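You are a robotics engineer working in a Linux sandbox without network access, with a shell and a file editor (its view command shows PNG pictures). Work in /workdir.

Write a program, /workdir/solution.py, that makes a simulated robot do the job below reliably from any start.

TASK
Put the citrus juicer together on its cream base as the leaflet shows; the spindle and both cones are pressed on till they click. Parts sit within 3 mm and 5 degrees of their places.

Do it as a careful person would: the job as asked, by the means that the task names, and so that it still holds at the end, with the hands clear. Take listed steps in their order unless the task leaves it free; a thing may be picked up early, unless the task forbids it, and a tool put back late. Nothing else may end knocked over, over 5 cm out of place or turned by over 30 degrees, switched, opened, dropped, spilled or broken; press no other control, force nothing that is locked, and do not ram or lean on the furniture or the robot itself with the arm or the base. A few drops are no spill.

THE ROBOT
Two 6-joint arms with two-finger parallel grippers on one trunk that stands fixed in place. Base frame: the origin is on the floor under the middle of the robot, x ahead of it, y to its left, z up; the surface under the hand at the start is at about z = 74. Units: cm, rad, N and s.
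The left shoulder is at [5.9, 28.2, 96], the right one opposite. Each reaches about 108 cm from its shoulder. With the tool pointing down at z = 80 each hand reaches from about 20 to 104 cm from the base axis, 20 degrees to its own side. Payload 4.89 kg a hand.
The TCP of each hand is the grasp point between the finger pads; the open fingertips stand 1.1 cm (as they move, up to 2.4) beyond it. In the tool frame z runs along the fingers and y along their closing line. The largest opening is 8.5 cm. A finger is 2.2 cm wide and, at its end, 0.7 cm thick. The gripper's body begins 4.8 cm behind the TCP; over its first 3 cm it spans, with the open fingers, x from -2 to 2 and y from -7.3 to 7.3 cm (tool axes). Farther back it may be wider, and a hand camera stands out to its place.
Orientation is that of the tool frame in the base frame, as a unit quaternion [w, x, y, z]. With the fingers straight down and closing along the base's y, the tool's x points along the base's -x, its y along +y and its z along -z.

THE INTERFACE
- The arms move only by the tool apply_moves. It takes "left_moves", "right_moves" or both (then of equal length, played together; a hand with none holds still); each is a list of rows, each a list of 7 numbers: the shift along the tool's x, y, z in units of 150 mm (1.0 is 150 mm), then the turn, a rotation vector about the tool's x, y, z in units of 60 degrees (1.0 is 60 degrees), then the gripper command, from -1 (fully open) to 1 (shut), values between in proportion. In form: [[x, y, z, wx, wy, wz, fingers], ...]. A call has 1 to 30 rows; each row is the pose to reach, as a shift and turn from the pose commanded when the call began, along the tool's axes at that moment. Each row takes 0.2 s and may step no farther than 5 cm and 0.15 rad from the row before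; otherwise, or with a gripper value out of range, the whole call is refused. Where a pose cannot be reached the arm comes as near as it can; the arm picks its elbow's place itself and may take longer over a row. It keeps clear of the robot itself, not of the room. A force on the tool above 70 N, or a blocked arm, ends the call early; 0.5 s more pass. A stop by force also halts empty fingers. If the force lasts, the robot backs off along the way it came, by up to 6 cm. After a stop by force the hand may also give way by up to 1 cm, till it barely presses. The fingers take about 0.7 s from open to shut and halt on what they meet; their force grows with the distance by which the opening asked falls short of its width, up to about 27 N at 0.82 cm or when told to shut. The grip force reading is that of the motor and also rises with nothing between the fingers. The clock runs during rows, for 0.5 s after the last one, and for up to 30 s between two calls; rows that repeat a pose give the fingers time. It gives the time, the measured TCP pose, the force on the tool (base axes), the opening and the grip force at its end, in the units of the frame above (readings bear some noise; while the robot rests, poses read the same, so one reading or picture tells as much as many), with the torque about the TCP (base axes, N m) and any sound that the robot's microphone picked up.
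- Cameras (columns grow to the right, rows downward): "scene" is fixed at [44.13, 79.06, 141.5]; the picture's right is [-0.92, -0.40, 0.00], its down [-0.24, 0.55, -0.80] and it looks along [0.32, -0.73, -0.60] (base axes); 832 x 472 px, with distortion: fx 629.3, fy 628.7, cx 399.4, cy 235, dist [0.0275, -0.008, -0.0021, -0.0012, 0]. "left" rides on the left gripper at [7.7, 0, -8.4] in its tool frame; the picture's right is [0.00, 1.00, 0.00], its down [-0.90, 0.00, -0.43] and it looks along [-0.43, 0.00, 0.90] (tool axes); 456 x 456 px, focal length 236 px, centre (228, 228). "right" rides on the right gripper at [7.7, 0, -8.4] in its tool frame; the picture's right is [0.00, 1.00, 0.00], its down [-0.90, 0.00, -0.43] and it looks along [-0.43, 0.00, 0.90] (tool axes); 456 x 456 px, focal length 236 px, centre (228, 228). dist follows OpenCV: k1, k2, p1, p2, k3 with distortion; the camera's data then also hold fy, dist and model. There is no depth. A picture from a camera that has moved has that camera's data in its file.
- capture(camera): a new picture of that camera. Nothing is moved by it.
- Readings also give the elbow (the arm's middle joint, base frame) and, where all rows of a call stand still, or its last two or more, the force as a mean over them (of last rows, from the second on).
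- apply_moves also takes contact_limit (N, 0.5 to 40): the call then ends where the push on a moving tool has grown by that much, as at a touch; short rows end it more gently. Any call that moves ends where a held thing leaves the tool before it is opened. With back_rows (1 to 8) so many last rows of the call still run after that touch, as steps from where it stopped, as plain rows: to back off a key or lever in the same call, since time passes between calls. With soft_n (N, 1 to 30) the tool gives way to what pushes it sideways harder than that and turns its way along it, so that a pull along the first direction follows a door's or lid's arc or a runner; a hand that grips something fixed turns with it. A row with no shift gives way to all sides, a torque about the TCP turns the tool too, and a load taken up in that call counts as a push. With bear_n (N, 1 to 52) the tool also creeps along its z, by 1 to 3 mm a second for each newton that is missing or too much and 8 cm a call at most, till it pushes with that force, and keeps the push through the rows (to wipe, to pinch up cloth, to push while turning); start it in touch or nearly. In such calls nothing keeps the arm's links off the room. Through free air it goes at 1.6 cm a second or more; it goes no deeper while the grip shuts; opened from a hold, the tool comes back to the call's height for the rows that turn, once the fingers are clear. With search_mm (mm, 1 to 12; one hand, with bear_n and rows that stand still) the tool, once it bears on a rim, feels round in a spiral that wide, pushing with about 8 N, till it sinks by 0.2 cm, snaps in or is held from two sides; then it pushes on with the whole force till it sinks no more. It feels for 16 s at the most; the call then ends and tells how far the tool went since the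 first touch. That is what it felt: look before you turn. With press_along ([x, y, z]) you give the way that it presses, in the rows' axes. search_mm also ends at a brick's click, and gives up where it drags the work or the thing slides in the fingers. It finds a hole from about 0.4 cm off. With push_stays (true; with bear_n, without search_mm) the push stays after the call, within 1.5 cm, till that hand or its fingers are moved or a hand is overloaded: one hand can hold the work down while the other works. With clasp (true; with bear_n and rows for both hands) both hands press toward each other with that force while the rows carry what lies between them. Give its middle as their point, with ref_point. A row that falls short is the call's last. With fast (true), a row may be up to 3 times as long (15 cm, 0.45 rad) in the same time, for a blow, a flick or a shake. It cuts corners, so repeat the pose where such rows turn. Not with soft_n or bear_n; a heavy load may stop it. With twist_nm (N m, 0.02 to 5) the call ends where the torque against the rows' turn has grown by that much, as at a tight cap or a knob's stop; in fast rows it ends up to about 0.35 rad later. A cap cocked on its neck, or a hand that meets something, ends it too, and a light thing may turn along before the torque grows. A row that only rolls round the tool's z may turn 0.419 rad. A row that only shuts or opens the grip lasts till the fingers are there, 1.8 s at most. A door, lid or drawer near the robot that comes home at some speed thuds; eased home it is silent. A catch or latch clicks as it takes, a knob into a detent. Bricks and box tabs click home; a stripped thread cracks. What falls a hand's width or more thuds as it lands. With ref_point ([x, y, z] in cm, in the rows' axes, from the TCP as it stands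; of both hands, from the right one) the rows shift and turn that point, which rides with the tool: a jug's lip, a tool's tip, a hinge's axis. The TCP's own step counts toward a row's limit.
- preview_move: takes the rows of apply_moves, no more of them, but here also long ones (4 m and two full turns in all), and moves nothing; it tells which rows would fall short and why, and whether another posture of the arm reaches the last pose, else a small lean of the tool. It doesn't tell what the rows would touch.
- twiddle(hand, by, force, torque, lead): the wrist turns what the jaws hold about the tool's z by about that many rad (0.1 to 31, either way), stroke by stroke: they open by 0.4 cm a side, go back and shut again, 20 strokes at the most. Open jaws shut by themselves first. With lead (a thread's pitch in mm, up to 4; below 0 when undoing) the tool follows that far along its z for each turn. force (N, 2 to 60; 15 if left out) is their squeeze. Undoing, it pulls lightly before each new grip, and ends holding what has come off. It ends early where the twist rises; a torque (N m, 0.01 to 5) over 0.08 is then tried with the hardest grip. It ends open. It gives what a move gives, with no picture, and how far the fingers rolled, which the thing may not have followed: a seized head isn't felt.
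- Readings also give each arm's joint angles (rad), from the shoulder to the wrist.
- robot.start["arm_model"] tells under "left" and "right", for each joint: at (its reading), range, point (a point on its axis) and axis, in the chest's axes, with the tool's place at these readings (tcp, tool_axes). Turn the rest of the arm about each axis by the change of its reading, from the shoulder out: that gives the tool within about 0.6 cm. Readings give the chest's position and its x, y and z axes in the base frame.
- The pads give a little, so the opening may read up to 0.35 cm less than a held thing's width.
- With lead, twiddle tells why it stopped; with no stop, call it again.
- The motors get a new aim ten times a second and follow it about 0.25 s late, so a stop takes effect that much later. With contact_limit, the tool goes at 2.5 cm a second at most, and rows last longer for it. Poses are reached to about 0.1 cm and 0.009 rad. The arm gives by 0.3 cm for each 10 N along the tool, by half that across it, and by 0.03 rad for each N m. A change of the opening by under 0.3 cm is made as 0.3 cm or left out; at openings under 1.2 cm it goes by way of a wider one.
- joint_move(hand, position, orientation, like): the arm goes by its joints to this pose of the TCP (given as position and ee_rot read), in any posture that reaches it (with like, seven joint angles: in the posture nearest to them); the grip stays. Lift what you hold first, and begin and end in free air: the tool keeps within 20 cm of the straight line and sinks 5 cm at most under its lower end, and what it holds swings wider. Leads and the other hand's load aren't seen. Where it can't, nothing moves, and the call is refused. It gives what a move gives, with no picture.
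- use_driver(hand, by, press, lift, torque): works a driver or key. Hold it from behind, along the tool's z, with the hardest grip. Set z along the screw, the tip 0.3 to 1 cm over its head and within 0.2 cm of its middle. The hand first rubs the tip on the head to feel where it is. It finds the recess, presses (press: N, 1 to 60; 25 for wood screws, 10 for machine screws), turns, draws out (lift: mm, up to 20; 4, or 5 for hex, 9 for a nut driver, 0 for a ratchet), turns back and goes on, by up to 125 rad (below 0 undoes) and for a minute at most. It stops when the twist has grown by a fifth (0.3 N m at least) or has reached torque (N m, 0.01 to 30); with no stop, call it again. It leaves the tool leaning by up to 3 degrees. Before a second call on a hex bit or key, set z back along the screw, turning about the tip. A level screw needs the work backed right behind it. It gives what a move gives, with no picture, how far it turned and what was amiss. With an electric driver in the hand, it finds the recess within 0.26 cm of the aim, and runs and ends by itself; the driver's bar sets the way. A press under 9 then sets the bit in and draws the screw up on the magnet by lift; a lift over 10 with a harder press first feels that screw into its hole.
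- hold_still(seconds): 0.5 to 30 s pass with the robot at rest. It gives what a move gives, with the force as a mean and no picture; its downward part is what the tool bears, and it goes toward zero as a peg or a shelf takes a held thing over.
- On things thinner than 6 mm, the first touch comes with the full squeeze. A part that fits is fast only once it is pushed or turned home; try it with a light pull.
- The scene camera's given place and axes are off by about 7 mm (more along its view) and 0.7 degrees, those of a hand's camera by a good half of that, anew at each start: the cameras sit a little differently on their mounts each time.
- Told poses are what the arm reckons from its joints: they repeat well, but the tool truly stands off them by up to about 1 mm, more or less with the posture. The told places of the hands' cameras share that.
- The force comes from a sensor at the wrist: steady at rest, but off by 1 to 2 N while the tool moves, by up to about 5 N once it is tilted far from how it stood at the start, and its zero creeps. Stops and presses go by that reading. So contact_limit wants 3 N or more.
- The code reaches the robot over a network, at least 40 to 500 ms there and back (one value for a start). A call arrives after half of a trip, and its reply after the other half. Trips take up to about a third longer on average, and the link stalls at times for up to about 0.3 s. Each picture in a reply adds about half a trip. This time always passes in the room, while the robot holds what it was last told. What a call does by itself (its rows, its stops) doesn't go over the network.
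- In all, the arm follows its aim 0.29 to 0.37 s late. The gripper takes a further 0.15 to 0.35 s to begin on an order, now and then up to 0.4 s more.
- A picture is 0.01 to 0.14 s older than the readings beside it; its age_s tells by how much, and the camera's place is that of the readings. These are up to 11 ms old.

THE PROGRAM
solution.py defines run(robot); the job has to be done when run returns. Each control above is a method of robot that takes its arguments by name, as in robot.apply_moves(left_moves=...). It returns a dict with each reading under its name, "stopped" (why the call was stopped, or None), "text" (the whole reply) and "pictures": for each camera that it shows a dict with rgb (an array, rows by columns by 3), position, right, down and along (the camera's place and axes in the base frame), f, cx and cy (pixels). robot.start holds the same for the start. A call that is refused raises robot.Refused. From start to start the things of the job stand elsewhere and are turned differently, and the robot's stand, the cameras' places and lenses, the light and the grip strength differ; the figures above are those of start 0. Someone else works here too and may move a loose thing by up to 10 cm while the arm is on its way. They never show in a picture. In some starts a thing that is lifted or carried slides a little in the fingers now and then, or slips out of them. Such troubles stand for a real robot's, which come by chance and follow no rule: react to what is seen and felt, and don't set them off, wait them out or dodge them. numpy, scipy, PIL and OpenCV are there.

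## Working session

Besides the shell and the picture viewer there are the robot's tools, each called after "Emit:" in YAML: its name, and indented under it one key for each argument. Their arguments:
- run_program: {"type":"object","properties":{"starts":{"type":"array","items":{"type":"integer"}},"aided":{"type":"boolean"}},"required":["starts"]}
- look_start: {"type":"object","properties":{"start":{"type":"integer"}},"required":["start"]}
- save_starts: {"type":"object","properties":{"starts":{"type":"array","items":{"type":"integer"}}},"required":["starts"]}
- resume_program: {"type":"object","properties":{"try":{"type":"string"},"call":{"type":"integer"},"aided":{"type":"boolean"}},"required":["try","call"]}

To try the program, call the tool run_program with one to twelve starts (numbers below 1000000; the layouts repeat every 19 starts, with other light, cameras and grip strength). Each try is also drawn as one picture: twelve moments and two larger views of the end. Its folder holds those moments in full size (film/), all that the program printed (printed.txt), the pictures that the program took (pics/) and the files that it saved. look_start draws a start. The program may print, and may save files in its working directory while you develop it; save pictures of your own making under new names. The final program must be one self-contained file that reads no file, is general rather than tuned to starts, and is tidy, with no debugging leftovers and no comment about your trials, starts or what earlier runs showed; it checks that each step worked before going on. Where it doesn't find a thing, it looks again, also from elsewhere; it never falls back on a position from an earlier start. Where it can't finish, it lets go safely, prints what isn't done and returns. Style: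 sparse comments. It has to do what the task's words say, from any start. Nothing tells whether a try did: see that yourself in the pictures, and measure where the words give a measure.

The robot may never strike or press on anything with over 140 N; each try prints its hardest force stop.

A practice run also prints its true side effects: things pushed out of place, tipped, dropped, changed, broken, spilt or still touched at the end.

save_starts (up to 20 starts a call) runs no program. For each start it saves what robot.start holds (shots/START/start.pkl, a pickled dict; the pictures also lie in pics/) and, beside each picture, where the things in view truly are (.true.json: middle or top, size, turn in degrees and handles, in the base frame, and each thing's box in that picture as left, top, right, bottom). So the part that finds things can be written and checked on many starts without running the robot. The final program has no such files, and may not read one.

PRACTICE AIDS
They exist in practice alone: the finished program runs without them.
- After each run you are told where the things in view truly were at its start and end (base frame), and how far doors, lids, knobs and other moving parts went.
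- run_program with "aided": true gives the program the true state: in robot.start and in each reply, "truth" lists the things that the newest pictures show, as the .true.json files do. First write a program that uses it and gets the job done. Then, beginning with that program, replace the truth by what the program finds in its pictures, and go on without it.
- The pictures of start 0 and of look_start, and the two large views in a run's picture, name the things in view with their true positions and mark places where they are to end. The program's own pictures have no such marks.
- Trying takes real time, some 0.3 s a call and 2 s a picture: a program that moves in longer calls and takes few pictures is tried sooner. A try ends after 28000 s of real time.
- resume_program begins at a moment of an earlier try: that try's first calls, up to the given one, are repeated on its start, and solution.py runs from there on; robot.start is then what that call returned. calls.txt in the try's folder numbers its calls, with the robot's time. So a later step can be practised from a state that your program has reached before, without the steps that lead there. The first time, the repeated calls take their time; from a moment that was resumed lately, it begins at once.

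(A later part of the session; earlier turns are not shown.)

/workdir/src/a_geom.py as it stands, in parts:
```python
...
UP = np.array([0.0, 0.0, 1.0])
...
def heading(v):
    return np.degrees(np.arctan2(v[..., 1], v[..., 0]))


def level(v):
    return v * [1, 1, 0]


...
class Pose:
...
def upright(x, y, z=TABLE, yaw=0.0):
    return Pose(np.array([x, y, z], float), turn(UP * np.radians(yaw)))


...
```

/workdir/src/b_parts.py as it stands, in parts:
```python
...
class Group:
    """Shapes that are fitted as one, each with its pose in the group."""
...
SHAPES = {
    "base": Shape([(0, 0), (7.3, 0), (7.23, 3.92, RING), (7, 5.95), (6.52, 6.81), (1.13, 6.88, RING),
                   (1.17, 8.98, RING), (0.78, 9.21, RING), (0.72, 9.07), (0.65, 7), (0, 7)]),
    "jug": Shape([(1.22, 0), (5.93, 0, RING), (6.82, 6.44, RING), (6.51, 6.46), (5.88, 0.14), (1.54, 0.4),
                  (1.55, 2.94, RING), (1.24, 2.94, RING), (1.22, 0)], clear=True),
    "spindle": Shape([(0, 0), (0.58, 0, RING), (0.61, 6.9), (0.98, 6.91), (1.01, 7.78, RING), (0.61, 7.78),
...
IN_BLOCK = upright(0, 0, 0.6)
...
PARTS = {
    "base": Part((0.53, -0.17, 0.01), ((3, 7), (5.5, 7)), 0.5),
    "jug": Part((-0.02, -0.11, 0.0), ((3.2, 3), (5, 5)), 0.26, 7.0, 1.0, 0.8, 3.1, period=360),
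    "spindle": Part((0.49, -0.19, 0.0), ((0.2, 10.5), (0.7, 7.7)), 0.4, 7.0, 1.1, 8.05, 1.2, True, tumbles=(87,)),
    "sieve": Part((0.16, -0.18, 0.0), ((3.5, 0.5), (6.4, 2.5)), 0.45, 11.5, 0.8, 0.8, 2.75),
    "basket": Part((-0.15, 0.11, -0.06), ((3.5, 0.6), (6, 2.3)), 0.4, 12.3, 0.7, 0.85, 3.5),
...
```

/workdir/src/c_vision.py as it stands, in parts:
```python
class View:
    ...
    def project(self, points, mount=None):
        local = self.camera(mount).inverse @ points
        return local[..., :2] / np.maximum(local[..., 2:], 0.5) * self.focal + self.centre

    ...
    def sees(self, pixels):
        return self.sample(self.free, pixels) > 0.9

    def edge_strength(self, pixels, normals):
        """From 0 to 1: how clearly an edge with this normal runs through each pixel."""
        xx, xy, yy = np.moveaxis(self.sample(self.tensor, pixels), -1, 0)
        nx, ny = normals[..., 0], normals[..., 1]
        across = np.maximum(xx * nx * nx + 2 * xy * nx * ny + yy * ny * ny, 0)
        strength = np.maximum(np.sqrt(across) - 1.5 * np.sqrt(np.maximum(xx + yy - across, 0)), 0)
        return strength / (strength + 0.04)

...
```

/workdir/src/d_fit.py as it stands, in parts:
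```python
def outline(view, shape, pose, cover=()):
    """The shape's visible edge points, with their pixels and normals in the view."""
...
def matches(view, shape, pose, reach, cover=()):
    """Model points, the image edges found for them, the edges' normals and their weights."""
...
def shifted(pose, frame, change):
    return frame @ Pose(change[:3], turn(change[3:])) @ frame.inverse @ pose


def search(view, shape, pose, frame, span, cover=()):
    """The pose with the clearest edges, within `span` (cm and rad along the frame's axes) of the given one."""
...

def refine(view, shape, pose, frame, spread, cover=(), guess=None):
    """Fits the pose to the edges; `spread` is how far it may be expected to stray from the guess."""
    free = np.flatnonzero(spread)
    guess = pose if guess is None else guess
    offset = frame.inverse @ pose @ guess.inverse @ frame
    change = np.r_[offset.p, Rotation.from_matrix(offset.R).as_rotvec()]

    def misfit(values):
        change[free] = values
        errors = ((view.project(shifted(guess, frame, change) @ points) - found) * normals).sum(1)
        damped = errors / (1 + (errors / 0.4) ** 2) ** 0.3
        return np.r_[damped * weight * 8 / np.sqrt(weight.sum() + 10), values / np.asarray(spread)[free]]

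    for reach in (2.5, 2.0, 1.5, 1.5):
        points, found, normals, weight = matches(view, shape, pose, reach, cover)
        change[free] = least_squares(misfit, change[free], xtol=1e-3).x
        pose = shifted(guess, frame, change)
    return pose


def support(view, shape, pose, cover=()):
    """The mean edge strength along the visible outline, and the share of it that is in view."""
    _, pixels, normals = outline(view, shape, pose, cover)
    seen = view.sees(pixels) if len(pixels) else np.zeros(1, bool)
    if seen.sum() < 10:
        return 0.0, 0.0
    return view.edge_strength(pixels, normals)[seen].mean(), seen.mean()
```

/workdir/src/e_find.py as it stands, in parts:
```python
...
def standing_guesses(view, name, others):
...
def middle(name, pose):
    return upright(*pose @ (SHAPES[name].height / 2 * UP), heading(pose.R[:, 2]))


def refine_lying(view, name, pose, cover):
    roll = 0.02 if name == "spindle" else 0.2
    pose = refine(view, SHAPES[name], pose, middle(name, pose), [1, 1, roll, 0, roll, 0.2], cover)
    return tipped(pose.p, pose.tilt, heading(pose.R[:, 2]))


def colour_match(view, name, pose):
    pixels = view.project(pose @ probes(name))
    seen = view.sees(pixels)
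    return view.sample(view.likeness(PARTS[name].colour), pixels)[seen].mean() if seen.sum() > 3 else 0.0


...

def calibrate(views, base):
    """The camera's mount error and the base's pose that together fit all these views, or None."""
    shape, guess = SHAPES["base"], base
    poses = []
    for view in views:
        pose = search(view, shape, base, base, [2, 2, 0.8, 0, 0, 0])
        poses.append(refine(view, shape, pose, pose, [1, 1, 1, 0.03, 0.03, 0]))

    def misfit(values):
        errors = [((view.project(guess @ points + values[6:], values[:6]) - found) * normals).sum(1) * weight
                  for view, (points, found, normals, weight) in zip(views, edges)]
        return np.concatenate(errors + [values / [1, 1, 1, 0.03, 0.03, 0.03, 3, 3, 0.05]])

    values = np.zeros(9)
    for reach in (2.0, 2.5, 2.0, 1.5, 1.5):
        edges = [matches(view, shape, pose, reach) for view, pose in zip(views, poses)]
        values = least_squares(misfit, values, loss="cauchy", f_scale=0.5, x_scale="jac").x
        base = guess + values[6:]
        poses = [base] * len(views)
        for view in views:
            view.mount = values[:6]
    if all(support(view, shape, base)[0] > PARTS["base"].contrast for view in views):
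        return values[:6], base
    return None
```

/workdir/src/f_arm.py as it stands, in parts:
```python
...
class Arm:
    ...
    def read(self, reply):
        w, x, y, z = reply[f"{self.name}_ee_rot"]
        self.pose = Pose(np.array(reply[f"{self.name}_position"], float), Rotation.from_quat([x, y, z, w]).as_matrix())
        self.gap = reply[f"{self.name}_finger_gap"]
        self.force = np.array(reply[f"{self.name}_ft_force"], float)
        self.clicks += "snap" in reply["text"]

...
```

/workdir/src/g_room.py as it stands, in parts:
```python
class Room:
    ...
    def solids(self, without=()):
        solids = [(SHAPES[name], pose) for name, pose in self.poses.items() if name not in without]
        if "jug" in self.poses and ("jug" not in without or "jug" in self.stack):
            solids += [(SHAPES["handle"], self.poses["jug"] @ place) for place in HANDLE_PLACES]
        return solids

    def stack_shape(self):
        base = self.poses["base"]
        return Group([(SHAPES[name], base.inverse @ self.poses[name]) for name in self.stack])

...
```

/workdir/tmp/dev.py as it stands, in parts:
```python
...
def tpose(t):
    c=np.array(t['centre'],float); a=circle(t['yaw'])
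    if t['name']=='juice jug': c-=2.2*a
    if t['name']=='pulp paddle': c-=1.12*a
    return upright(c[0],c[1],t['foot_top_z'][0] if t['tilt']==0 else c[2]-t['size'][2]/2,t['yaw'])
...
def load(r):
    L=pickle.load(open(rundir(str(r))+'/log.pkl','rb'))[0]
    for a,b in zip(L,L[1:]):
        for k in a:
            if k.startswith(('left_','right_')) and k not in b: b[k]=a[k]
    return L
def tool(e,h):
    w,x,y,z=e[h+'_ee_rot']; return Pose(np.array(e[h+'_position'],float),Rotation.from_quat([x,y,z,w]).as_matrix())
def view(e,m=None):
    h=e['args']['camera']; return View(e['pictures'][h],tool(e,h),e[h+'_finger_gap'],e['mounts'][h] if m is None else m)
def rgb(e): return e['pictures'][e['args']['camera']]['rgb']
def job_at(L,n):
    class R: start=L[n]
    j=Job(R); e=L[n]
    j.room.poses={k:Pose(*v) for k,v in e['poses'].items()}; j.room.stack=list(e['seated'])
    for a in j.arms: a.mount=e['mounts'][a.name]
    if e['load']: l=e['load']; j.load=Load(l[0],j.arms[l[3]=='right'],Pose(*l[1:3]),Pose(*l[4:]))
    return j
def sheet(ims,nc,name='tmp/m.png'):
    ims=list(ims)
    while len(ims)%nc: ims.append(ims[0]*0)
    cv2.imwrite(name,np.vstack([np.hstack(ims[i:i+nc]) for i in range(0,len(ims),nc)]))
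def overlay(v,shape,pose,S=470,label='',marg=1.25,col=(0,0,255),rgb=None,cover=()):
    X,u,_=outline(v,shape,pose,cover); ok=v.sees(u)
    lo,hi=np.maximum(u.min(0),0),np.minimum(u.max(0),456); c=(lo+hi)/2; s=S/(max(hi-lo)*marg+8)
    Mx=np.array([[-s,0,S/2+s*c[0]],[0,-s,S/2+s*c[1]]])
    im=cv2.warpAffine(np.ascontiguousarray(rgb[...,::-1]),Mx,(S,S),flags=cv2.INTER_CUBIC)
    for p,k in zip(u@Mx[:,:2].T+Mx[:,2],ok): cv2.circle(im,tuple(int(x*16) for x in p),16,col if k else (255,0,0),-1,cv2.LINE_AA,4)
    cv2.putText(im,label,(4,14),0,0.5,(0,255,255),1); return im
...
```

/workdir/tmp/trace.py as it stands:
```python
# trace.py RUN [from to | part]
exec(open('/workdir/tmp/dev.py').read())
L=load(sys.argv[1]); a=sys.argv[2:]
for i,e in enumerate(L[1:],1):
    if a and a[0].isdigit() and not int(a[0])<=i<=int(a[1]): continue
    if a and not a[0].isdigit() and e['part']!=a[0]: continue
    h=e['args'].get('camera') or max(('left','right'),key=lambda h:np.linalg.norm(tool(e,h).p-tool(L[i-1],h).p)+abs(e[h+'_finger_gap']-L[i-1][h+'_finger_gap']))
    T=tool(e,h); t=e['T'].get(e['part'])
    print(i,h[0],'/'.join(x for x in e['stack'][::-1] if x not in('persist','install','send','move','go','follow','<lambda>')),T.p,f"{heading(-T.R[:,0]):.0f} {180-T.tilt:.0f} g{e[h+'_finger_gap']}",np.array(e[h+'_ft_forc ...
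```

Emit:
run_program:
  starts: [0,1,2,4,5,6]
  aided: true

```text
start 0: the program ran to its end; ended at 479 s after 274 calls; force stops 0; side effects: none; picture: runs/013_start0/film.png
truly, at the start (base frame, cm): juicer base middle [76.0, 5.0, 78.6], turned -90.0 degrees; juice jug middle [87.1, 27.2, 77.2], turned -86.0 degrees; fine sieve middle [67.4, 24.4, 75.2], turned -112.0 degrees; pulp basket middle [78.0, -12.5, 75.7], turned -69.0 degrees; pulp paddle middle [66.9, -31.0, 75.6], turned 151.0 degrees; dome lid middle [88.5, -30.8, 79.0], turned -174.0 degrees; drive spindle middle [72.1, 40.1, 80.0], turned -83.0 degrees; small cone middle [50.1, -17.5, 75.8], turned 115.0 degrees; large cone middle [89.9, 3.3, 76.8], turned 24.0 degrees; spindle block middle [72.1, 40.1, 75.7], turned -83.0 degrees
truly, at the end (base frame, cm): juicer base middle [76.0, 5.0, 78.6], turned -90.0 degrees; juice jug middle [76.1, 2.8, 84.2], turned -88.0 degrees; fine sieve middle [75.9, 4.9, 86.7], turned -137.0 degrees; pulp basket middle [76.0, 5.0, 88.0], turned -109.0 degrees; pulp paddle middle [74.9, 5.2, 88.7], turned 169.0 degrees; dome lid middle [76.0, 4.9, 93.9], turned -144.0 degrees; small cone middle [76.0, 5.0, 92.2], turned 132.0 degrees; large cone middle [76.0, 5.0, 93.4], turned 40.0 degrees; spindle block middle [72.1, 40.1, 75.7], turned -83.0 degrees

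start 1: the program ran to its end; ended at 919 s after 504 calls; force stops 0; side effects: none; picture: runs/013_start1/film.png
truly, at the start (base frame, cm): juicer base middle [76.2, 11.5, 78.6], turned -89.0 degrees; juice jug middle [91.3, 42.2, 77.2], turned 82.0 degrees; fine sieve middle [73.9, 30.1, 75.2], turned -90.0 degrees; pulp basket middle [59.5, -6.1, 75.7], turned -99.0 degrees; pulp paddle middle [72.6, -34.6, 75.6], turned 16.0 degrees; dome lid middle [91.2, -11.5, 79.0], turned 27.0 degrees; drive spindle middle [59.4, 36.8, 80.0], turned -58.0 degrees; small cone middle [85.7, 25.7, 75.8], turned -22.0 degrees; large cone middle [93.2, 8.6, 76.8], turned -85.0 degrees; spindle block middle [59.4, 36.8, 75.7], turned -58.0 degrees
truly, at the end (base frame, cm): juicer base middle [76.2, 11.5, 78.6], turned -89.0 degrees; juice jug middle [76.2, 9.3, 84.2], turned -90.0 degrees; fine sieve middle [76.2, 11.5, 86.7], turned -100.0 degrees; pulp basket middle [76.2, 11.4, 88.0], turned -76.0 degrees; pulp paddle middle [77.2, 12.0, 88.7], turned 30.0 degrees; dome lid middle [91.2, -11.5, 79.0], turned 27.0 degrees; drive spindle middle [76.2, 11.5, 86.5], turned -78.0 degrees; small cone middle [76.2, 11.5, 92.2], turned -32.0 degrees; large cone middle [83.4, 21.4, 76.3], turned -24.0 degrees; spindle block middle [59.4, 36.8, 75.7], turned -58.0 degrees
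large cone: it slipped out of the hand
large cone: it is not where it was
large cone: it is not where it was
large cone: it is not where it was
large cone: it is not where it was
large cone: it is not where it was
large cone: it is not where it was
large cone: it is not where it was
large cone: it is not where it was
large cone: it is not where it was
large cone: it is not where it was
large cone: it is not where it was
large cone: it is not where it was
large cone: it is not where it was
Stopped: the large cone would not go on. Not put on: large cone, lid.

start 2: the program ran to its end; ended at 509 s after 263 calls; force stops 0; side effects: none; picture: runs/013_start2/film.png
truly, at the start (base frame, cm): juicer base middle [71.1, -4.4, 78.6], turned -161.0 degrees; juice jug middle [88.2, 37.8, 77.2], turned 74.0 degrees; fine sieve middle [77.1, 17.3, 75.2], turned -95.0 degrees; pulp basket middle [54.7, -27.1, 75.7], turned 166.0 degrees; pulp paddle middle [75.0, -28.4, 75.6], turned -144.0 degrees; dome lid middle [91.0, -16.9, 79.0], turned -11.0 degrees; drive spindle middle [62.6, 19.9, 80.0], turned -93.0 degrees; small cone middle [93.0, 18.9, 75.8], turned 0.0 degrees; large cone middle [91.3, -0.5, 76.8], turned -149.0 degrees; spindle block middle [62.6, 19.9, 75.7], turned -93.0 degrees
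truly, at the end (base frame, cm): juicer base middle [71.1, -4.4, 78.6], turned -161.0 degrees; juice jug middle [71.0, -6.6, 84.2], turned -92.0 degrees; fine sieve middle [71.1, -4.5, 86.7], turned -116.0 degrees; pulp basket middle [71.1, -4.4, 88.0], turned -174.0 degrees; pulp paddle middle [71.0, -5.5, 88.7], turned -90.0 degrees; dome lid middle [71.1, -4.5, 93.9], turned -1.0 degrees; large cone middle [71.1, -4.4, 93.4], turned -160.0 degrees

start 4: the program ran to its end; ended at 445 s after 286 calls; force stops 0; side effects: none; picture: runs/013_start4/film.png
truly, at the start (base frame, cm): juicer base middle [72.6, -4.8, 78.6], turned -97.0 degrees; juice jug middle [86.9, 36.2, 77.2], turned 176.0 degrees; fine sieve middle [85.5, 14.1, 75.2], turned -20.0 degrees; pulp basket middle [77.6, -26.6, 75.7], turned -90.0 degrees; pulp paddle middle [71.2, -49.7, 75.6], turned -97.0 degrees; dome lid middle [96.3, -36.3, 79.0], turned -58.0 degrees; drive spindle middle [66.1, 16.1, 80.0], turned -66.0 degrees; small cone middle [64.6, -19.5, 75.8], turned 171.0 degrees; large cone middle [91.4, -6.1, 76.8], turned 176.0 degrees; spindle block middle [66.1, 16.1, 75.7], turned -66.0 degrees
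truly, at the end (base frame, cm): juicer base middle [72.6, -4.8, 78.6], turned -97.0 degrees; juice jug middle [72.6, -7.1, 84.2], turned -90.0 degrees; fine sieve middle [72.6, -4.8, 86.7], turned -35.0 degrees; pulp basket middle [72.6, -4.9, 88.0], turned -70.0 degrees; pulp paddle middle [72.5, -6.0, 88.7], turned -90.0 degrees; dome lid middle [72.6, -4.9, 93.9], turned -28.0 degrees; drive spindle middle [72.6, -4.8, 86.5], turned -76.0 degrees; small cone middle [72.6, -4.8, 92.2], turned -168.0 degrees; large cone middle [72.6, -4.8, 93.4], turned 156.0 degrees
sieve: it slipped out of the hand

start 5: the program ran to its end; ended at 612 s after 315 calls; force stops 0; side effects: none; picture: runs/013_start5/film.png
truly, at the start (base frame, cm): juicer base middle [72.6, 5.1, 78.6], turned -87.0 degrees; juice jug middle [87.4, 44.3, 77.2], turned -85.0 degrees; fine sieve middle [82.6, 23.2, 75.2], turned -178.0 degrees; pulp basket middle [71.2, -12.8, 75.7], turned -87.0 degrees; pulp paddle middle [67.0, -38.3, 75.6], turned 40.0 degrees; dome lid middle [88.6, -27.8, 79.0], turned 102.0 degrees; drive spindle middle [64.7, 34.2, 80.0], turned -104.0 degrees; small cone middle [54.1, -20.3, 75.8], turned 44.0 degrees; large cone middle [88.9, -1.4, 76.8], turned -127.0 degrees; spindle block middle [64.7, 34.2, 75.7], turned -104.0 degrees
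truly, at the end (base frame, cm): juicer base middle [72.6, 5.1, 78.6], turned -87.0 degrees; juice jug middle [72.6, 2.8, 84.2], turned -90.0 degrees; fine sieve middle [72.5, 5.1, 86.7], turned 159.0 degrees; pulp basket middle [72.6, 5.1, 88.0], turned -87.0 degrees; pulp paddle middle [72.9, 6.1, 88.7], turned 70.0 degrees; dome lid middle [72.6, 5.0, 93.9], turned 118.0 degrees; large cone middle [72.6, 5.1, 93.4], turned -118.0 degrees; spindle block middle [64.7, 34.2, 75.7], turned -104.0 degrees
sieve: it slipped out of the hand
lid: it slipped out of the hand

start 6: the program ran to its end; ended at 493 s after 292 calls; force stops 0; side effects: none; picture: runs/013_start6/film.png
truly, at the start (base frame, cm): juicer base middle [72.2, -4.1, 78.6], turned -91.0 degrees; juice jug middle [92.1, 24.3, 77.2], turned 88.0 degrees; fine sieve middle [75.4, 16.9, 75.2], turned -88.0 degrees; pulp basket middle [77.2, -21.8, 75.7], turned -5.0 degrees; pulp paddle middle [68.2, -40.1, 75.6], turned 135.0 degrees; dome lid middle [86.6, -46.3, 79.0], turned -116.0 degrees; drive spindle middle [61.3, 13.7, 80.0], turned -90.0 degrees; small cone middle [91.4, -14.2, 75.8], turned 50.0 degrees; large cone middle [93.4, -0.2, 76.8], turned 11.0 degrees; spindle block middle [61.3, 13.7, 75.7], turned -90.0 degrees
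truly, at the end (base frame, cm): juicer base middle [72.2, -4.1, 78.6], turned -91.0 degrees; juice jug middle [92.1, 24.5, 77.2], turned 88.0 degrees; fine sieve middle [75.4, 16.9, 75.2], turned -88.0 degrees; pulp basket middle [77.2, -21.8, 75.7], turned -5.0 degrees; pulp paddle middle [68.2, -40.1, 75.6], turned 135.0 degrees; dome lid middle [86.6, -46.3, 79.0], turned -116.0 degrees; drive spindle middle [61.3, 13.7, 80.0], turned -90.0 degrees; small cone middle [91.4, -14.2, 75.8], turned 50.0 degrees; large cone middle [93.4, -0.2, 76.8], turned 11.0 degrees
jug: the base is not where it was
jug: it is not where it was
jug: it is not where it was
jug: it is not where it was
jug: it is not where it was
jug: it is not where it was
jug: it is not where it was
jug: it is not where it was
jug: it is not where it was
jug: it is not where it was
jug: it is not where it was
jug: the base is not where it was
jug: it is not where it was
jug: it is not where it was
Stopped: the jug would not go on. Not put on: jug, spindle, sieve, basket, paddle, small cone, large cone, lid.
```

```bash
cd /workdir; cat > tmp/drops.py <<'E'
# drops.py RUN.. : drops, slides and moves
exec(open('/workdir/tmp/dev.py').read())
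for r in sys.argv[1:]:
  L=load(r); out=[]
  for a,b in zip(L,L[1:]):
    st='/'.join(x for x in b['stack'][::-1] if x not in('persist','install','send','move','go','follow'))
    if b.get('stopped') and 'left the tool' in b['stopped'] and b.get('load'):
        k=b['load'][0]; h=b['load'][3]; t=next((c['T'][k] for c in L[b['n']+3:b['n']+4]),b['T'][k])
        out.append(f"DROP {b['n']} {k} {st} tool {tool(a,h).p}->{tool(b,h).p} from {b['load'][4]} to {np.array(t['centre'])} tilt {t['tilt']}")
    for k,t in b['T'].items():
        if k in a['T']:
            d=np.array(t['centre'])-a['T'][k]['centre']
            held=(b.get('load') and b['load'][0]==k) or (a.get('load') and a['load'][0]==k)
            if np.linalg.norm(d)>1.5 and not held: out.append(f"MOVE {b['n']} {k} {np.array(a['T'][k]['centre'])}->{np.array(t['centre'])} {st}")
    if b['call']=='capture' and b['stack'][1]=='bring' and b['n']+1<len(L) and L[b['n']+1]['load']:
        k=b['load'][0]; n=L[b['n']+1]; s=n['load'][1]-b['load'][1]; err=n['poses'][k][0]-tpose(b['T'][k]).p
        if np.linalg.norm(s)>0.3 or np.linalg.norm(err)>0.25: out.append(f"SLIDE {b['n']} {k} {s} err {err} tilt {Pose(*n['poses'][k]).tilt:.1f}/{b['T'][k]['tilt']}")
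    if b.get('stopped') and 'lower' in b['stack'] and b['load']:
        k=b['load'][0]; z=b['T'][k]['foot_top_z'][0]-74-PARTS[k].seat
        if z>0.45: out.append(f"CATCH {b['n']} {k} {z:.1f}")
    if 'leant' in b['text']: out.append(f"LEANT {b['n']} {st}")
  print('==',r,*out,sep='\n  ')
E
python3 tmp/drops.py 0 1 2 4 5 6; python3 tmp/trace.py 6 40 80 | cut -c1-170
```

```text
==
  0
  SLIDE 56 large cone [0.02 0.06 0.43] err [ 0.05  0.08 -0.01] tilt 0.3/0
==
  1
  DROP 214 large cone put_on/bring/travel tool [93.18  8.67 78.62]->[93.1   8.72 96.79] from [93.24  8.49 74.08] to [88.7 24.7 76.3] tilt 125
  MOVE 217 large cone [86.5 20.6 76.3]->[88.7 24.7 76.3] recover/<genexpr>/find_on_stack/look_from/travel
  MOVE 218 large cone [88.7 24.7 76.3]->[83.4 21.4 76.3] recover/<genexpr>/find_on_stack/look_from/travel
==
  2
==
  4
  DROP 112 sieve put_on/bring/travel tool [85.42 14.1  79.06]->[85.51 14.08 89.83] from [85.43 14.06 74.  ] to [85.4 14.6 75.2] tilt 0
  SLIDE 218 small cone [-0.06 -0.04  0.27] err [ 0.07  0.12 -0.3 ] tilt 0.2/0
==
  5
  SLIDE 58 jug [ 0.02 -0.05  0.53] err [-0.07 -0.03  0.12] tilt 0.4/0
  DROP 106 sieve put_on/pick tool [82.56 23.03 77.21]->[82.57 23.02 79.18] from [82.59 23.04 74.03] to [82.6 23.  75.2] tilt 0
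  DROP 271 lid put_on/bring/travel tool [ 88.59 -28.01  86.94]->[ 88.57 -28.02 100.74] from [ 88.76 -27.96  73.98] to [ 88.2 -27.6  79. ] tilt 0
==
  6
40 r survey [ 65.56  -8.05 104.02] -106 0 g8.53 [0. 0. 0.] None
41 r survey [ 44.99 -52.05 106.23] -10 0 g8.53 [-0.  0.  0.] None
42 l put_on/travel [ 72.27  -4.2  105.76] -50 1 g8.53 [-0.  0. -0.] (array([92.02, 22.1 , 74.  ]), 0)
43 l put_on/travel [72.35 -4.34 89.56] -50 4 g8.53 [-0.  0.  0.] (array([92.02, 22.1 , 74.  ]), 0)
44 l put_on/look [72.35 -4.34 89.56] -50 4 g8.53 [-0.  0.  0.] (array([92.02, 22.1 , 74.  ]), 0)
45 l put_on/pick/grip [72.35 -4.34 89.55] -50 4 g4.93 [-0.  0.  0.] (array([92.02, 22.1 , 74.  ]), 0)
46 l put_on/pick/travel [86.38 14.62 89.58] 79 2 g4.93 [-0.  0.  0.] (array([92.02, 22.1 , 74.  ]), 0)
47 l put_on/pick/travel [91.88 22.27 89.53] 130 5 g4.93 [-0. -0.  0.] (array([92.02, 22.1 , 74.  ]), 0)
48 l put_on/pick/travel [91.89 22.27 87.34] 130 5 g4.93 [-0. -0.  0.] (array([92.02, 22.1 , 74.  ]), 0)
49 l put_on/pick/sight/look [91.89 22.27 87.34] 130 5 g4.93 [-0. -0.  0.] (array([92.02, 22.1 , 74.  ]), 0)
50 l put_on/pick [91.94 22.26 84.4 ] 130 5 g4.93 [-0. -0.  0.] (array([92.02, 22.1 , 74.  ]), 0)
51 l put_on/pick/sight/look [91.94 22.26 84.4 ] 130 5 g4.93 [-0. -0.  0.] (array([92.02, 22.1 , 74.  ]), 0)
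52 l put_on/pick [91.93 22.26 84.42] 130 5 g4.93 [-0.  0.  0.] (array([92.02, 22.1 , 74.  ]), 0)
53 l put_on/pick [91.97 22.37 77.28] 130 5 g4.93 [-0. -0.  1.] (array([92.02, 22.1 , 74.  ]), 0)
54 l put_on/pick/sight/look [91.97 22.37 77.28] 130 5 g4.93 [-0. -0.  1.] (array([92.02, 22.1 , 74.  ]), 0)
55 l put_on/pick/grip [92.   22.37 77.29] 130 5 g3.16 [-0. -0.  0.] (array([92.12, 22.2 , 74.  ]), 0)
56 l put_on/pick [92.   22.37 79.26] 130 5 g3.16 [-0. -0. -2.] (array([92.12, 22.2 , 76.  ]), 0)
57 l put_on/bring/travel [91.98 22.39 88.72] 130 5 g3.16 [-1. -0. -1.] (array([92.12, 22.2 , 85.4 ]), 0)
58 l put_on/bring/travel [78.02  3.32 88.88] 2 2 g3.16 [-0.  0. -1.] (array([77.71,  3.31, 85.65]), 4)
59 l put_on/bring/travel [72.28 -4.19 88.71] -50 5 g3.16 [ 0.  0. -1.] (array([72.08, -4.  , 85.4 ]), 0)
60 l put_on/bring/look [72.28 -4.19 88.71] -50 5 g3.16 [ 0.  0. -1.] (array([72.08, -4.  , 85.4 ]), 0)
61 l recover/free_hands [86.19 14.81 88.66] 78 2 g3.16 [-1.  0. -1.] (array([86.14, 14.58, 85.45]), 4)
62 l recover/free_hands [91.85 22.38 88.67] 130 5 g3.16 [-1. -0. -1.] (array([92.02, 22.2 , 85.3 ]), 0)
63 l recover/free_hands [91.8  22.43 80.79] 130 5 g3.16 [-0.  0. -1.] (array([91.92, 22.3 , 77.5 ]), 0)
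64 l recover/free_hands/set_down/lower [91.81 22.44 80.77] 130 5 g3.16 [ 0.  0. -1.] (array([91.96, 22.3 , 77.4 ]), 0)
65 l recover/free_hands/set_down/lower [91.86 22.44 77.29] 130 5 g3.16 [-0. -1. -0.] (array([92.02, 22.3 , 74.  ]), 0) stopped in row 17 (left hand): the force on the to
66 l recover/free_hands/set_down/release/grip [91.87 22.44 77.29] 130 5 g4.68 [-0. -0.  0.] (array([92.02, 22.3 , 74.  ]), 0)
67 l recover/free_hands/set_down/release [91.82 22.41 85.4 ] 130 5 g4.68 [-0.  0.  0.] (array([92.02, 22.3 , 74.  ]), 0)
68 l recover/<genexpr>/find_on_stack/look_from/travel [ 91.78  22.43 105.95] 129 14 g4.68 [-0.  0. -0.] (array([92.02, 22.3 , 74.  ]), 0)
69 l recover/<genexpr>/find_on_stack/look_from/travel [ 45.06  52.13 106.24] 10 0 g4.68 [0. 0. 0.] (array([92.02, 22.3 , 74.  ]), 0)
70 r recover/<genexpr>/find_on_stack/look_from/travel [ 45.05 -52.   109.89] -10 0 g8.53 [-0.  0. -0.] (array([92.02, 22.3 , 74.  ]), 0)
71 r recover/<genexpr>/find_on_stack/look_from/travel [ 72.28  -4.14 109.79] 30 0 g8.53 [-0. -0.  0.] (array([92.02, 22.3 , 74.  ]), 0)
72 r recover/<genexpr>/find_on_stack/look_from/look [ 72.28  -4.14 109.79] 30 0 g8.53 [-0. -0.  0.] (array([92.02, 22.3 , 74.  ]), 0)
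73 r recover/<genexpr>/find_on_stack/look_from/travel [72.13 -4.13 98.9 ] 30 0 g8.53 [-0.  0.  0.] (array([92.02, 22.3 , 74.  ]), 0)
74 r recover/<genexpr>/find_on_stack/look_from/look [72.13 -4.13 98.9 ] 30 0 g8.53 [-0.  0.  0.] (array([92.02, 22.3 , 74.  ]), 0)
75 r put_on/pick/grip [72.13 -4.14 98.9 ] 30 0 g4.93 [-0.  0.  1.] (array([92.02, 22.3 , 74.  ]), 0)
76 r put_on/pick/travel [70.85 -5.47 98.91] 20 8 g4.93 [-0. -1. -0.] (array([92.02, 22.3 , 74.  ]), 0)
77 r put_on/pick/travel [70.86 -5.45 98.01] 20 8 g4.93 [-1. -0.  0.] (array([92.02, 22.3 , 74.  ]), 0)
78 r put_on/pick/sight/look [70.86 -5.45 98.01] 20 8 g4.93 [-1. -0.  0.] (array([92.02, 22.3 , 74.  ]), 0)
79 r put_on/pick [70.45 -5.77 94.8 ] 20 8 g4.93 [-0. -0.  0.] (array([92.02, 22.3 , 74.  ]), 0)
80 r put_on/pick/sight/look [70.45 -5.77 94.8 ] 20 8 g4.93 [-0. -0.  0.] (array([92.02, 22.3 , 74.  ]), 0)
```

```bash
cd /workdir; python3 tmp/trace.py 1 214 262 | cut -c1-170 | grep -v travel; python3 - <<'E'
exec(open('/workdir/tmp/dev.py').read())
L=load(1); ims=[]
for i,e in enumerate(L):
    if 214<i<275 and e['call']=='capture':
        p=L[i+1]['poses'].get('large cone')
        if p is not None:
            p=Pose(*p); print(i,e['stack'][1],p.p,round(p.tilt),round(heading(p.R[:,2])),support(view(e),SHAPES['large cone'],p),e['T']['large cone'])
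            ims.append(overlay(view(e),SHAPES['large cone'],p,S=340,marg=2.5,label=str(i),rgb=rgb(e)))
sheet(ims[:8],4)
E
```

```text
215 l recover/free_hands/grip [93.08  8.73 96.82] -72 17 g1.49 [-0. -0.  1.] (array([86.7, 20.6, 73.5]), 125)
216 l recover/free_hands [ 93.12   8.71 100.82] -72 17 g1.49 [-1. -0. -0.] (array([86.5, 20.6, 73.5]), 125)
219 l recover/<genexpr>/find_on_stack/look_from/grip [ 76.21  11.36 109.98] -24 0 g8.52 [ 1. -0. -0.] (array([83.4, 21.4, 73.5]), 125)
220 l recover/<genexpr>/find_on_stack/look_from/look [ 76.21  11.36 109.98] -24 0 g8.52 [ 1. -0. -0.] (array([83.4, 21.4, 73.5]), 125)
222 l recover/<genexpr>/find_on_stack/look_from/look [ 76.15  11.45 104.19] -24 0 g8.52 [ 0. -0.  0.] (array([83.4, 21.4, 73.5]), 125)
225 l recover/<genexpr>/find/look_from/look [ 83.98  10.04 108.03] -20 15 g8.52 [-1. -0.  1.] (array([83.4, 21.4, 73.5]), 125)
227 l recover/<genexpr>/find/look_from/look [ 83.93  29.98 108.05] -0 15 g8.52 [-0.  0.  1.] (array([83.4, 21.4, 73.5]), 125)
228 l put_on/put_aside/pick/grip [ 83.95  29.99 108.04] -0 15 g7.51 [-0. -0.  0.] (array([83.4, 21.4, 73.5]), 125)
232 l put_on/put_aside/pick/sight/look [82.95 21.29 86.17] -130 46 g7.51 [-1. -0. -1.] (array([83.4, 21.4, 73.5]), 125)
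233 l put_on/put_aside/pick [83.02 21.36 83.2 ] -136 46 g7.51 [-0. -0. -1.] (array([83.4, 21.4, 73.5]), 125)
234 l put_on/put_aside/pick/sight/look [83.02 21.36 83.2 ] -136 46 g7.51 [-0. -0. -1.] (array([83.4, 21.4, 73.5]), 125)
235 l put_on/put_aside/pick [83.03 21.3  83.16] -136 46 g7.51 [-0. -0. -1.] (array([83.4, 21.4, 73.5]), 125)
236 l put_on/put_aside/pick [83.06 21.28 77.8 ] -136 46 g7.51 [-1. -0. -1.] (array([83.4, 21.4, 73.5]), 125)
237 l put_on/put_aside/pick/sight/look [83.06 21.28 77.8 ] -136 46 g7.51 [-1. -0. -1.] (array([83.4, 21.4, 73.5]), 125)
241 l recover/<genexpr>/find_on_stack/look_from/grip [ 76.21  11.4  109.89] -23 0 g8.52 [ 0. -0. -0.] (array([83.4, 21.4, 73.5]), 125)
242 l recover/<genexpr>/find_on_stack/look_from/look [ 76.21  11.4  109.89] -23 0 g8.52 [ 0. -0. -0.] (array([83.4, 21.4, 73.5]), 125)
244 l recover/<genexpr>/find_on_stack/look_from/look [ 76.14  11.42 104.23] -23 0 g8.52 [ 0. -0.  0.] (array([83.4, 21.4, 73.5]), 125)
247 l recover/<genexpr>/find/look_from/look [ 84.02  10.02 107.99] -20 15 g8.52 [ 0. -0.  0.] (array([83.4, 21.4, 73.5]), 125)
249 l recover/<genexpr>/find/look_from/look [ 83.9   30.   108.03] 0 15 g8.52 [-0. -0.  1.] (array([83.4, 21.4, 73.5]), 125)
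250 l put_on/put_aside/pick/grip [ 83.9   29.96 108.03] 0 15 g7.51 [ 0. -0.  0.] (array([83.4, 21.4, 73.5]), 125)
254 l put_on/put_aside/pick/sight/look [82.97 21.33 86.16] -130 46 g7.51 [-1. -1. -1.] (array([83.4, 21.4, 73.5]), 125)
255 l put_on/put_aside/pick [83.   21.29 83.11] -136 46 g7.51 [-1. -0. -2.] (array([83.4, 21.4, 73.5]), 125)
256 l put_on/put_aside/pick/sight/look [83.   21.29 83.11] -136 46 g7.51 [-1. -0. -2.] (array([83.4, 21.4, 73.5]), 125)
257 l put_on/put_aside/pick [82.98 21.27 83.2 ] -137 46 g7.51 [-1. -0. -1.] (array([83.4, 21.4, 73.5]), 125)
258 l put_on/put_aside/pick [82.95 21.22 77.76] -136 46 g7.51 [-0. -1. -1.] (array([83.4, 21.4, 73.5]), 125)
259 l put_on/put_aside/pick/sight/look [82.95 21.22 77.76] -136 46 g7.51 [-0. -1. -1.] (array([83.4, 21.4, 73.5]), 125)
227 look_from [81.83 19.7  77.95] 130 51 (np.float64(0.6994981551504087), np.float64(1.0)) {'name': 'large cone', 'centre': [83.4, 21.4, 76.3], 'size': [5.6, 5.6, 5.6], 'yaw': -24.0, 'tilt': 125, 'foot_top_z': [71.5, 81.0]}
232 sight [81.78 19.75 77.95] 130 45 (np.float64(0.6222525477174611), np.float64(1.0)) {'name': 'large cone', 'centre': [83.4, 21.4, 76.3], 'size': [5.6, 5.6, 5.6], 'yaw': -24.0, 'tilt': 125, 'foot_top_z': [71.5, 81.0]}
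234 sight [81.78 19.75 77.95] 130 45 (np.float64(0.6143066461679201), np.float64(1.0)) {'name': 'large cone', 'centre': [83.4, 21.4, 76.3], 'size': [5.6, 5.6, 5.6], 'yaw': -24.0, 'tilt': 125, 'foot_top_z': [71.5, 81.0]}
249 look_from [81.83 19.7  77.95] 130 51 (np.float64(0.6955866687606147), np.float64(1.0)) {'name': 'large cone', 'centre': [83.4, 21.4, 76.3], 'size': [5.6, 5.6, 5.6], 'yaw': -24.0, 'tilt': 125, 'foot_top_z': [71.5, 81.0]}
254 sight [81.79 19.74 77.95] 130 45 (np.float64(0.6169824446926854), np.float64(1.0)) {'name': 'large cone', 'centre': [83.4, 21.4, 76.3], 'size': [5.6, 5.6, 5.6], 'yaw': -24.0, 'tilt': 125, 'foot_top_z': [71.5, 81.0]}
256 sight [81.73 19.68 77.95] 130 45 (np.float64(0.6159808722014064), np.float64(1.0)) {'name': 'large cone', 'centre': [83.4, 21.4, 76.3], 'size': [5.6, 5.6, 5.6], 'yaw': -24.0, 'tilt': 125, 'foot_top_z': [71.5, 81.0]}
271 look_from [81.7  19.83 77.95] 130 39 (np.float64(0.7064510601128845), np.float64(1.0)) {'name': 'large cone', 'centre': [83.4, 21.4, 76.3], 'size': [5.6, 5.6, 5.6], 'yaw': -24.0, 'tilt': 125, 'foot_top_z': [71.5, 81.0]}
```

View /workdir/tmp/m.png

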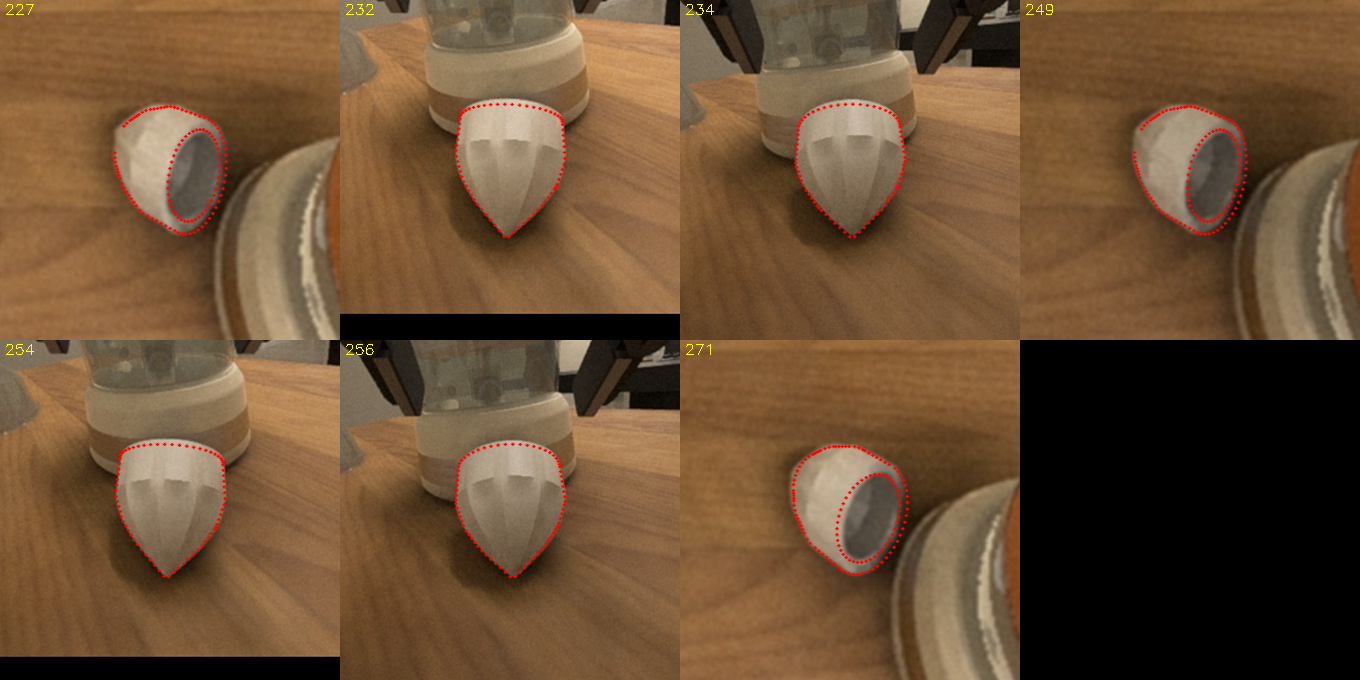

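```bash
cd /workdir; python3 - <<'E'
def sub(p,a,b):
    s=open(p).read(); assert s.count(a)==1,(p,a,s.count(a)); open(p,'w').write(s.replace(a,b))
s=open('src/d_fit.py').read()
a=s.index('def refine'); b=s.index('def support')
s=s[:a]+'''def refine(view, shape, pose, frame, spread, cover=(), guess=None):
    """Fits the pose to the edges; `spread` is how far it may be expected to stray from the guess."""
    free = np.flatnonzero(spread)
    ways = np.diag(spread)[free]
    guess = pose if guess is None else guess
    offset = frame.inverse @ pose @ guess.inverse @ frame
    change = np.r_[offset.p, Rotation.from_matrix(offset.R).as_rotvec()]

    def misfit(step):
        total = change + step @ ways
        errors = ((view.project(shifted(guess, frame, total) @ points) - found) * normals).sum(1)
        damped = errors / (1 + (errors / 0.4) ** 2) ** 0.3
        return np.r_[damped * weight * 8 / np.sqrt(weight.sum() + 10), total[free] / ways.sum(1)]

    for reach in (2.5, 2.0, 1.5, 1.5):
        points, found, normals, weight = matches(view, shape, pose, reach, cover)
        change += least_squares(misfit, np.zeros(len(free)), ftol=1e-4).x @ ways
        pose = shifted(guess, frame, change)
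    return pose


'''+s[b:]
open('src/d_fit.py','w').write(s)
E
python3 - <<'E'
exec(open('/workdir/tmp/dev.py').read())
L=load(1); ims=[]; nm='large cone'
p=Pose(*L[228]['poses'][nm])
for i in (227,232,234,237):
    e=L[i]; v=view(e)
    p=search(v,SHAPES[nm],p,middle(nm,p),[1,1,0,0,0,.2]); p=refine_lying(v,nm,p,())
    print(i,p.p,p@(2.8*UP),round(p.tilt),round(heading(p.R[:,2])),support(v,SHAPES[nm],p))
    ims.append(overlay(v,SHAPES[nm],p,S=340,marg=1.8,label=str(i),rgb=rgb(e)))
L=load(6)
for i in (60,):
    e=L[i]; j=job_at(L,i+1); room=j.room; v=view(e); c=room.solids(room.stack)
    print(support(v,room.stack_shape(),room.poses['base'],c), room.poses['base'].p, tpose(e['T']['base']).p)
    ims.append(overlay(v,room.stack_shape(),room.poses['base'],S=340,marg=1.5,label=str(i),rgb=rgb(e),cover=c))
    ims.append(overlay(v,SHAPES['jug'],room.poses['jug'],S=340,marg=1.2,label=str(i),rgb=rgb(e)))
e=L[74]; p=Pose(*L[75]['poses']['jug']); print(support(view(e),SHAPES['jug'],p),colour_match(view(e),'jug',p))
ims.append(overlay(view(e),SHAPES['jug'],p,S=340,marg=1.2,label='74',rgb=rgb(e)))
sheet(ims,4)
E
```

```text
227 [81.79 19.75 77.87] [83.38 21.38 76.24] 126 46 (np.float64(0.7458023286852536), np.float64(1.0))
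232 [81.8  19.8  77.95] [83.41 21.49 76.4 ] 124 46 (np.float64(0.801175723235784), np.float64(1.0))
234 [81.78 19.76 77.92] [83.39 21.44 76.37] 124 46 (np.float64(0.7730484331748038), np.float64(1.0))
237 [81.73 19.72 77.94] [83.32 21.37 76.33] 125 46 (np.float64(0.5513212789484471), np.float64(1.0))
(np.float64(0.19695831637324474), np.float64(0.908675799086758)) [72.23 -4.12 73.86] [72.2 -4.1 74. ]
(np.float64(0.36517450799809037), np.float64(1.0)) 0.20982623
```

View /workdir/tmp/m.png

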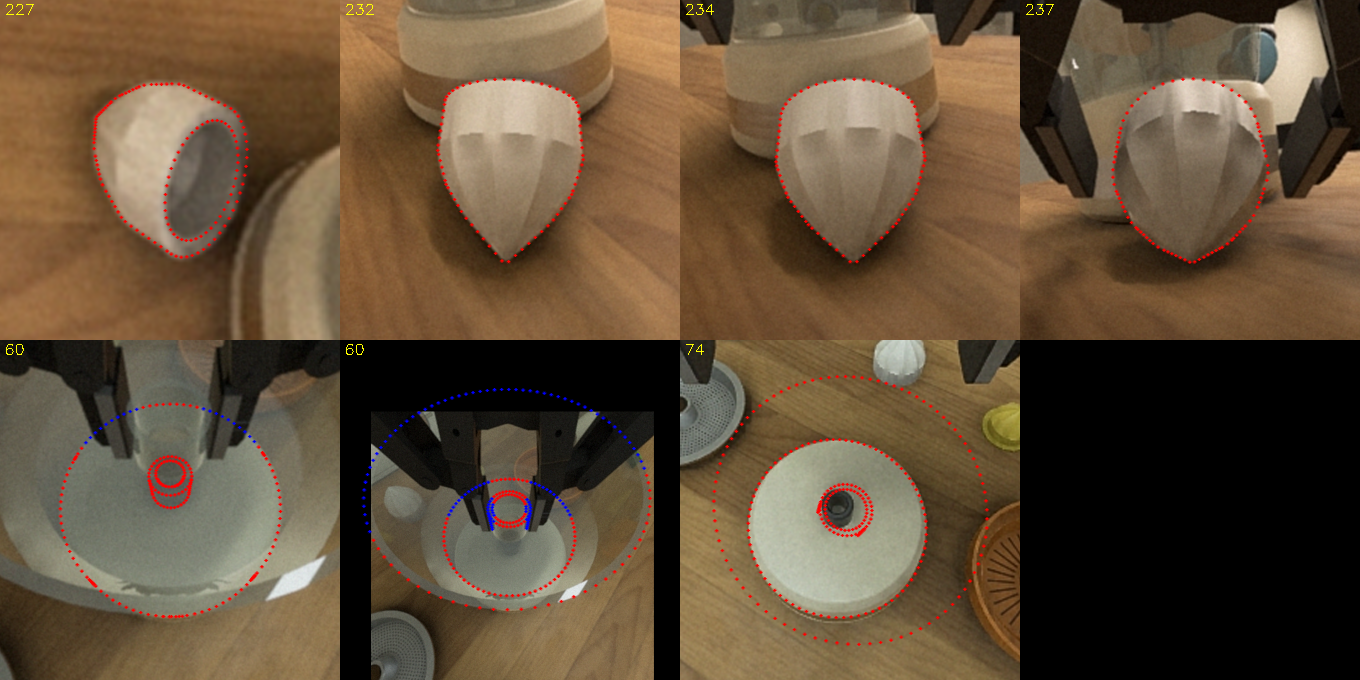

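```bash
cd /workdir; cat > tmp/stats.py <<'E'
exec(open('/workdir/tmp/dev.py').read())
rows=[]
def st(v,shape,pose,cover):
    _,px,nr=outline(v,shape,pose,cover)
    if len(px)==0: return 0,0,0
    s=v.sees(px)
    if s.sum()<10: return 0,0,0
    e=v.edge_strength(px,nr)[s]; return e.mean(),np.sqrt(e).mean()**2,np.percentile(e,30)
for r in sys.argv[1:]:
    L=load(r); first=next(e for e in L if e.get('part'))
    caps=[e for e in L if e['call']=='capture' and 'calibrate' in e['stack'] and tool(e,e['args']['camera']).p[2]>105]
    for e in caps:
        v=view(e,first['mounts'][e['args']['camera']]); T=L[e['n']+1]['T']|{}
        T={**first['T'],**T}
        for nm in PARTS:
            for pose,s,share in standing_guesses(v,nm,[]):
                if share<0.55: continue
                sh,ps=(SHAPES[nm],pose) if nm!='spindle' else (Group([(SHAPES['block'],upright(0,0,0)),(SHAPES[nm],IN_BLOCK)]),pose@IN_BLOCK.inverse)
                d=np.linalg.norm(level(pose.p-tpose(T[nm]).p))
                near=min((np.linalg.norm(level(pose.p-tpose(t).p)),k) for k,t in T.items())
                rows.append((r,e['n'],nm,d,*st(v,sh,ps,[]),colour_match(v,nm,pose),near[1] if near[0]<6 else '-'))
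pickle.dump(rows,open('tmp/stats.pkl','wb'))
E
cat > tmp/stats2.py <<'E'
import pickle,numpy as np
np.set_printoptions(precision=2,suppress=True,linewidth=160)
R=pickle.load(open('/workdir/tmp/stats.pkl','rb'))
for nm in dict.fromkeys(r[2] for r in R):
    t=[r for r in R if r[2]==nm and r[3]<0.6]; f=[r for r in R if r[2]==nm and r[3]>1.5 and r[7]>0.2]
    best={}
    for r in t: best[r[0]]=max(best.get(r[0],r),r,key=lambda r:r[4])
    print(nm,len(t),len(f),'runs',len(best),'true p10',np.percentile([r[4:8] for r in t],10,axis=0),'worst best',np.min([r[4:8] for r in best.values()],0),
      'false max',np.max([r[4:7] for r in f],0) if f else None,[r[8] for r in sorted(f,key=lambda r:-r[4])[:3]],'| off parts',np.max([r[4:7] for r in f if r[8]=='-']+[(0,0,0)],0))
E
time python3 tmp/stats.py 0 1 2 3 4 5 6 && python3 tmp/stats2.py
```

```text
base 42 254 runs 7 true p10 [0.69 0.66 0.68 0.76] worst best [0.74 0.71 0.73 0.68] false max [0.36 0.24 0.09] ['sieve', 'sieve', 'sieve'] | off parts [0.3  0.18 0.  ]
jug 37 235 runs 7 true p10 [0.33 0.25 0.13 0.83] worst best [0.45 0.38 0.34 0.86] false max [0.42 0.3  0.13] ['sieve', 'sieve', 'base'] | off parts [0.24 0.11 0.  ]
spindle 17 275 runs 7 true p10 [0.6  0.51 0.55 0.76] worst best [0.6  0.52 0.6  0.71] false max [0.26 0.12 0.  ] ['-', '-', '-'] | off parts [0.26 0.12 0.  ]
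sieve 32 259 runs 7 true p10 [0.7  0.67 0.67 0.79] worst best [0.75 0.72 0.72 0.76] false max [0.37 0.27 0.18] ['-', 'lid', 'lid'] | off parts [0.37 0.22 0.  ]
basket 37 125 runs 7 true p10 [0.62 0.57 0.57 0.34] worst best [0.68 0.65 0.65 0.03] false max [0.44 0.34 0.28] ['basket', 'basket', 'basket'] | off parts [0.15 0.05 0.  ]
large cone 57 240 runs 7 true p10 [0.78 0.78 0.76 0.82] worst best [0.81 0.81 0.79 0.85] false max [0.4  0.25 0.13] ['-', '-', '-'] | off parts [0.4  0.25 0.06]
lid 27 261 runs 7 true p10 [0.59 0.56 0.55 0.81] worst best [0.62 0.59 0.56 0.8 ] false max [0.47 0.4  0.29] ['sieve', 'base', 'base'] | off parts [0.34 0.17 0.  ]
small cone 32 7 runs 7 true p10 [0.55 0.5  0.53 0.71] worst best [0.59 0.55 0.58 0.77] false max [0.27 0.15 0.  ] ['small cone', '-', '-'] | off parts [0.21 0.08 0.  ]
paddle 20 10 runs 7 true p10 [0.47 0.31 0.05 0.62] worst best [0.47 0.32 0.06 0.24] false max [0.3  0.16 0.  ] ['paddle', 'paddle', 'paddle'] | off parts [0 0 0]
real	1m22.620s
user	1m22.117s
sys	0m0.268s
```

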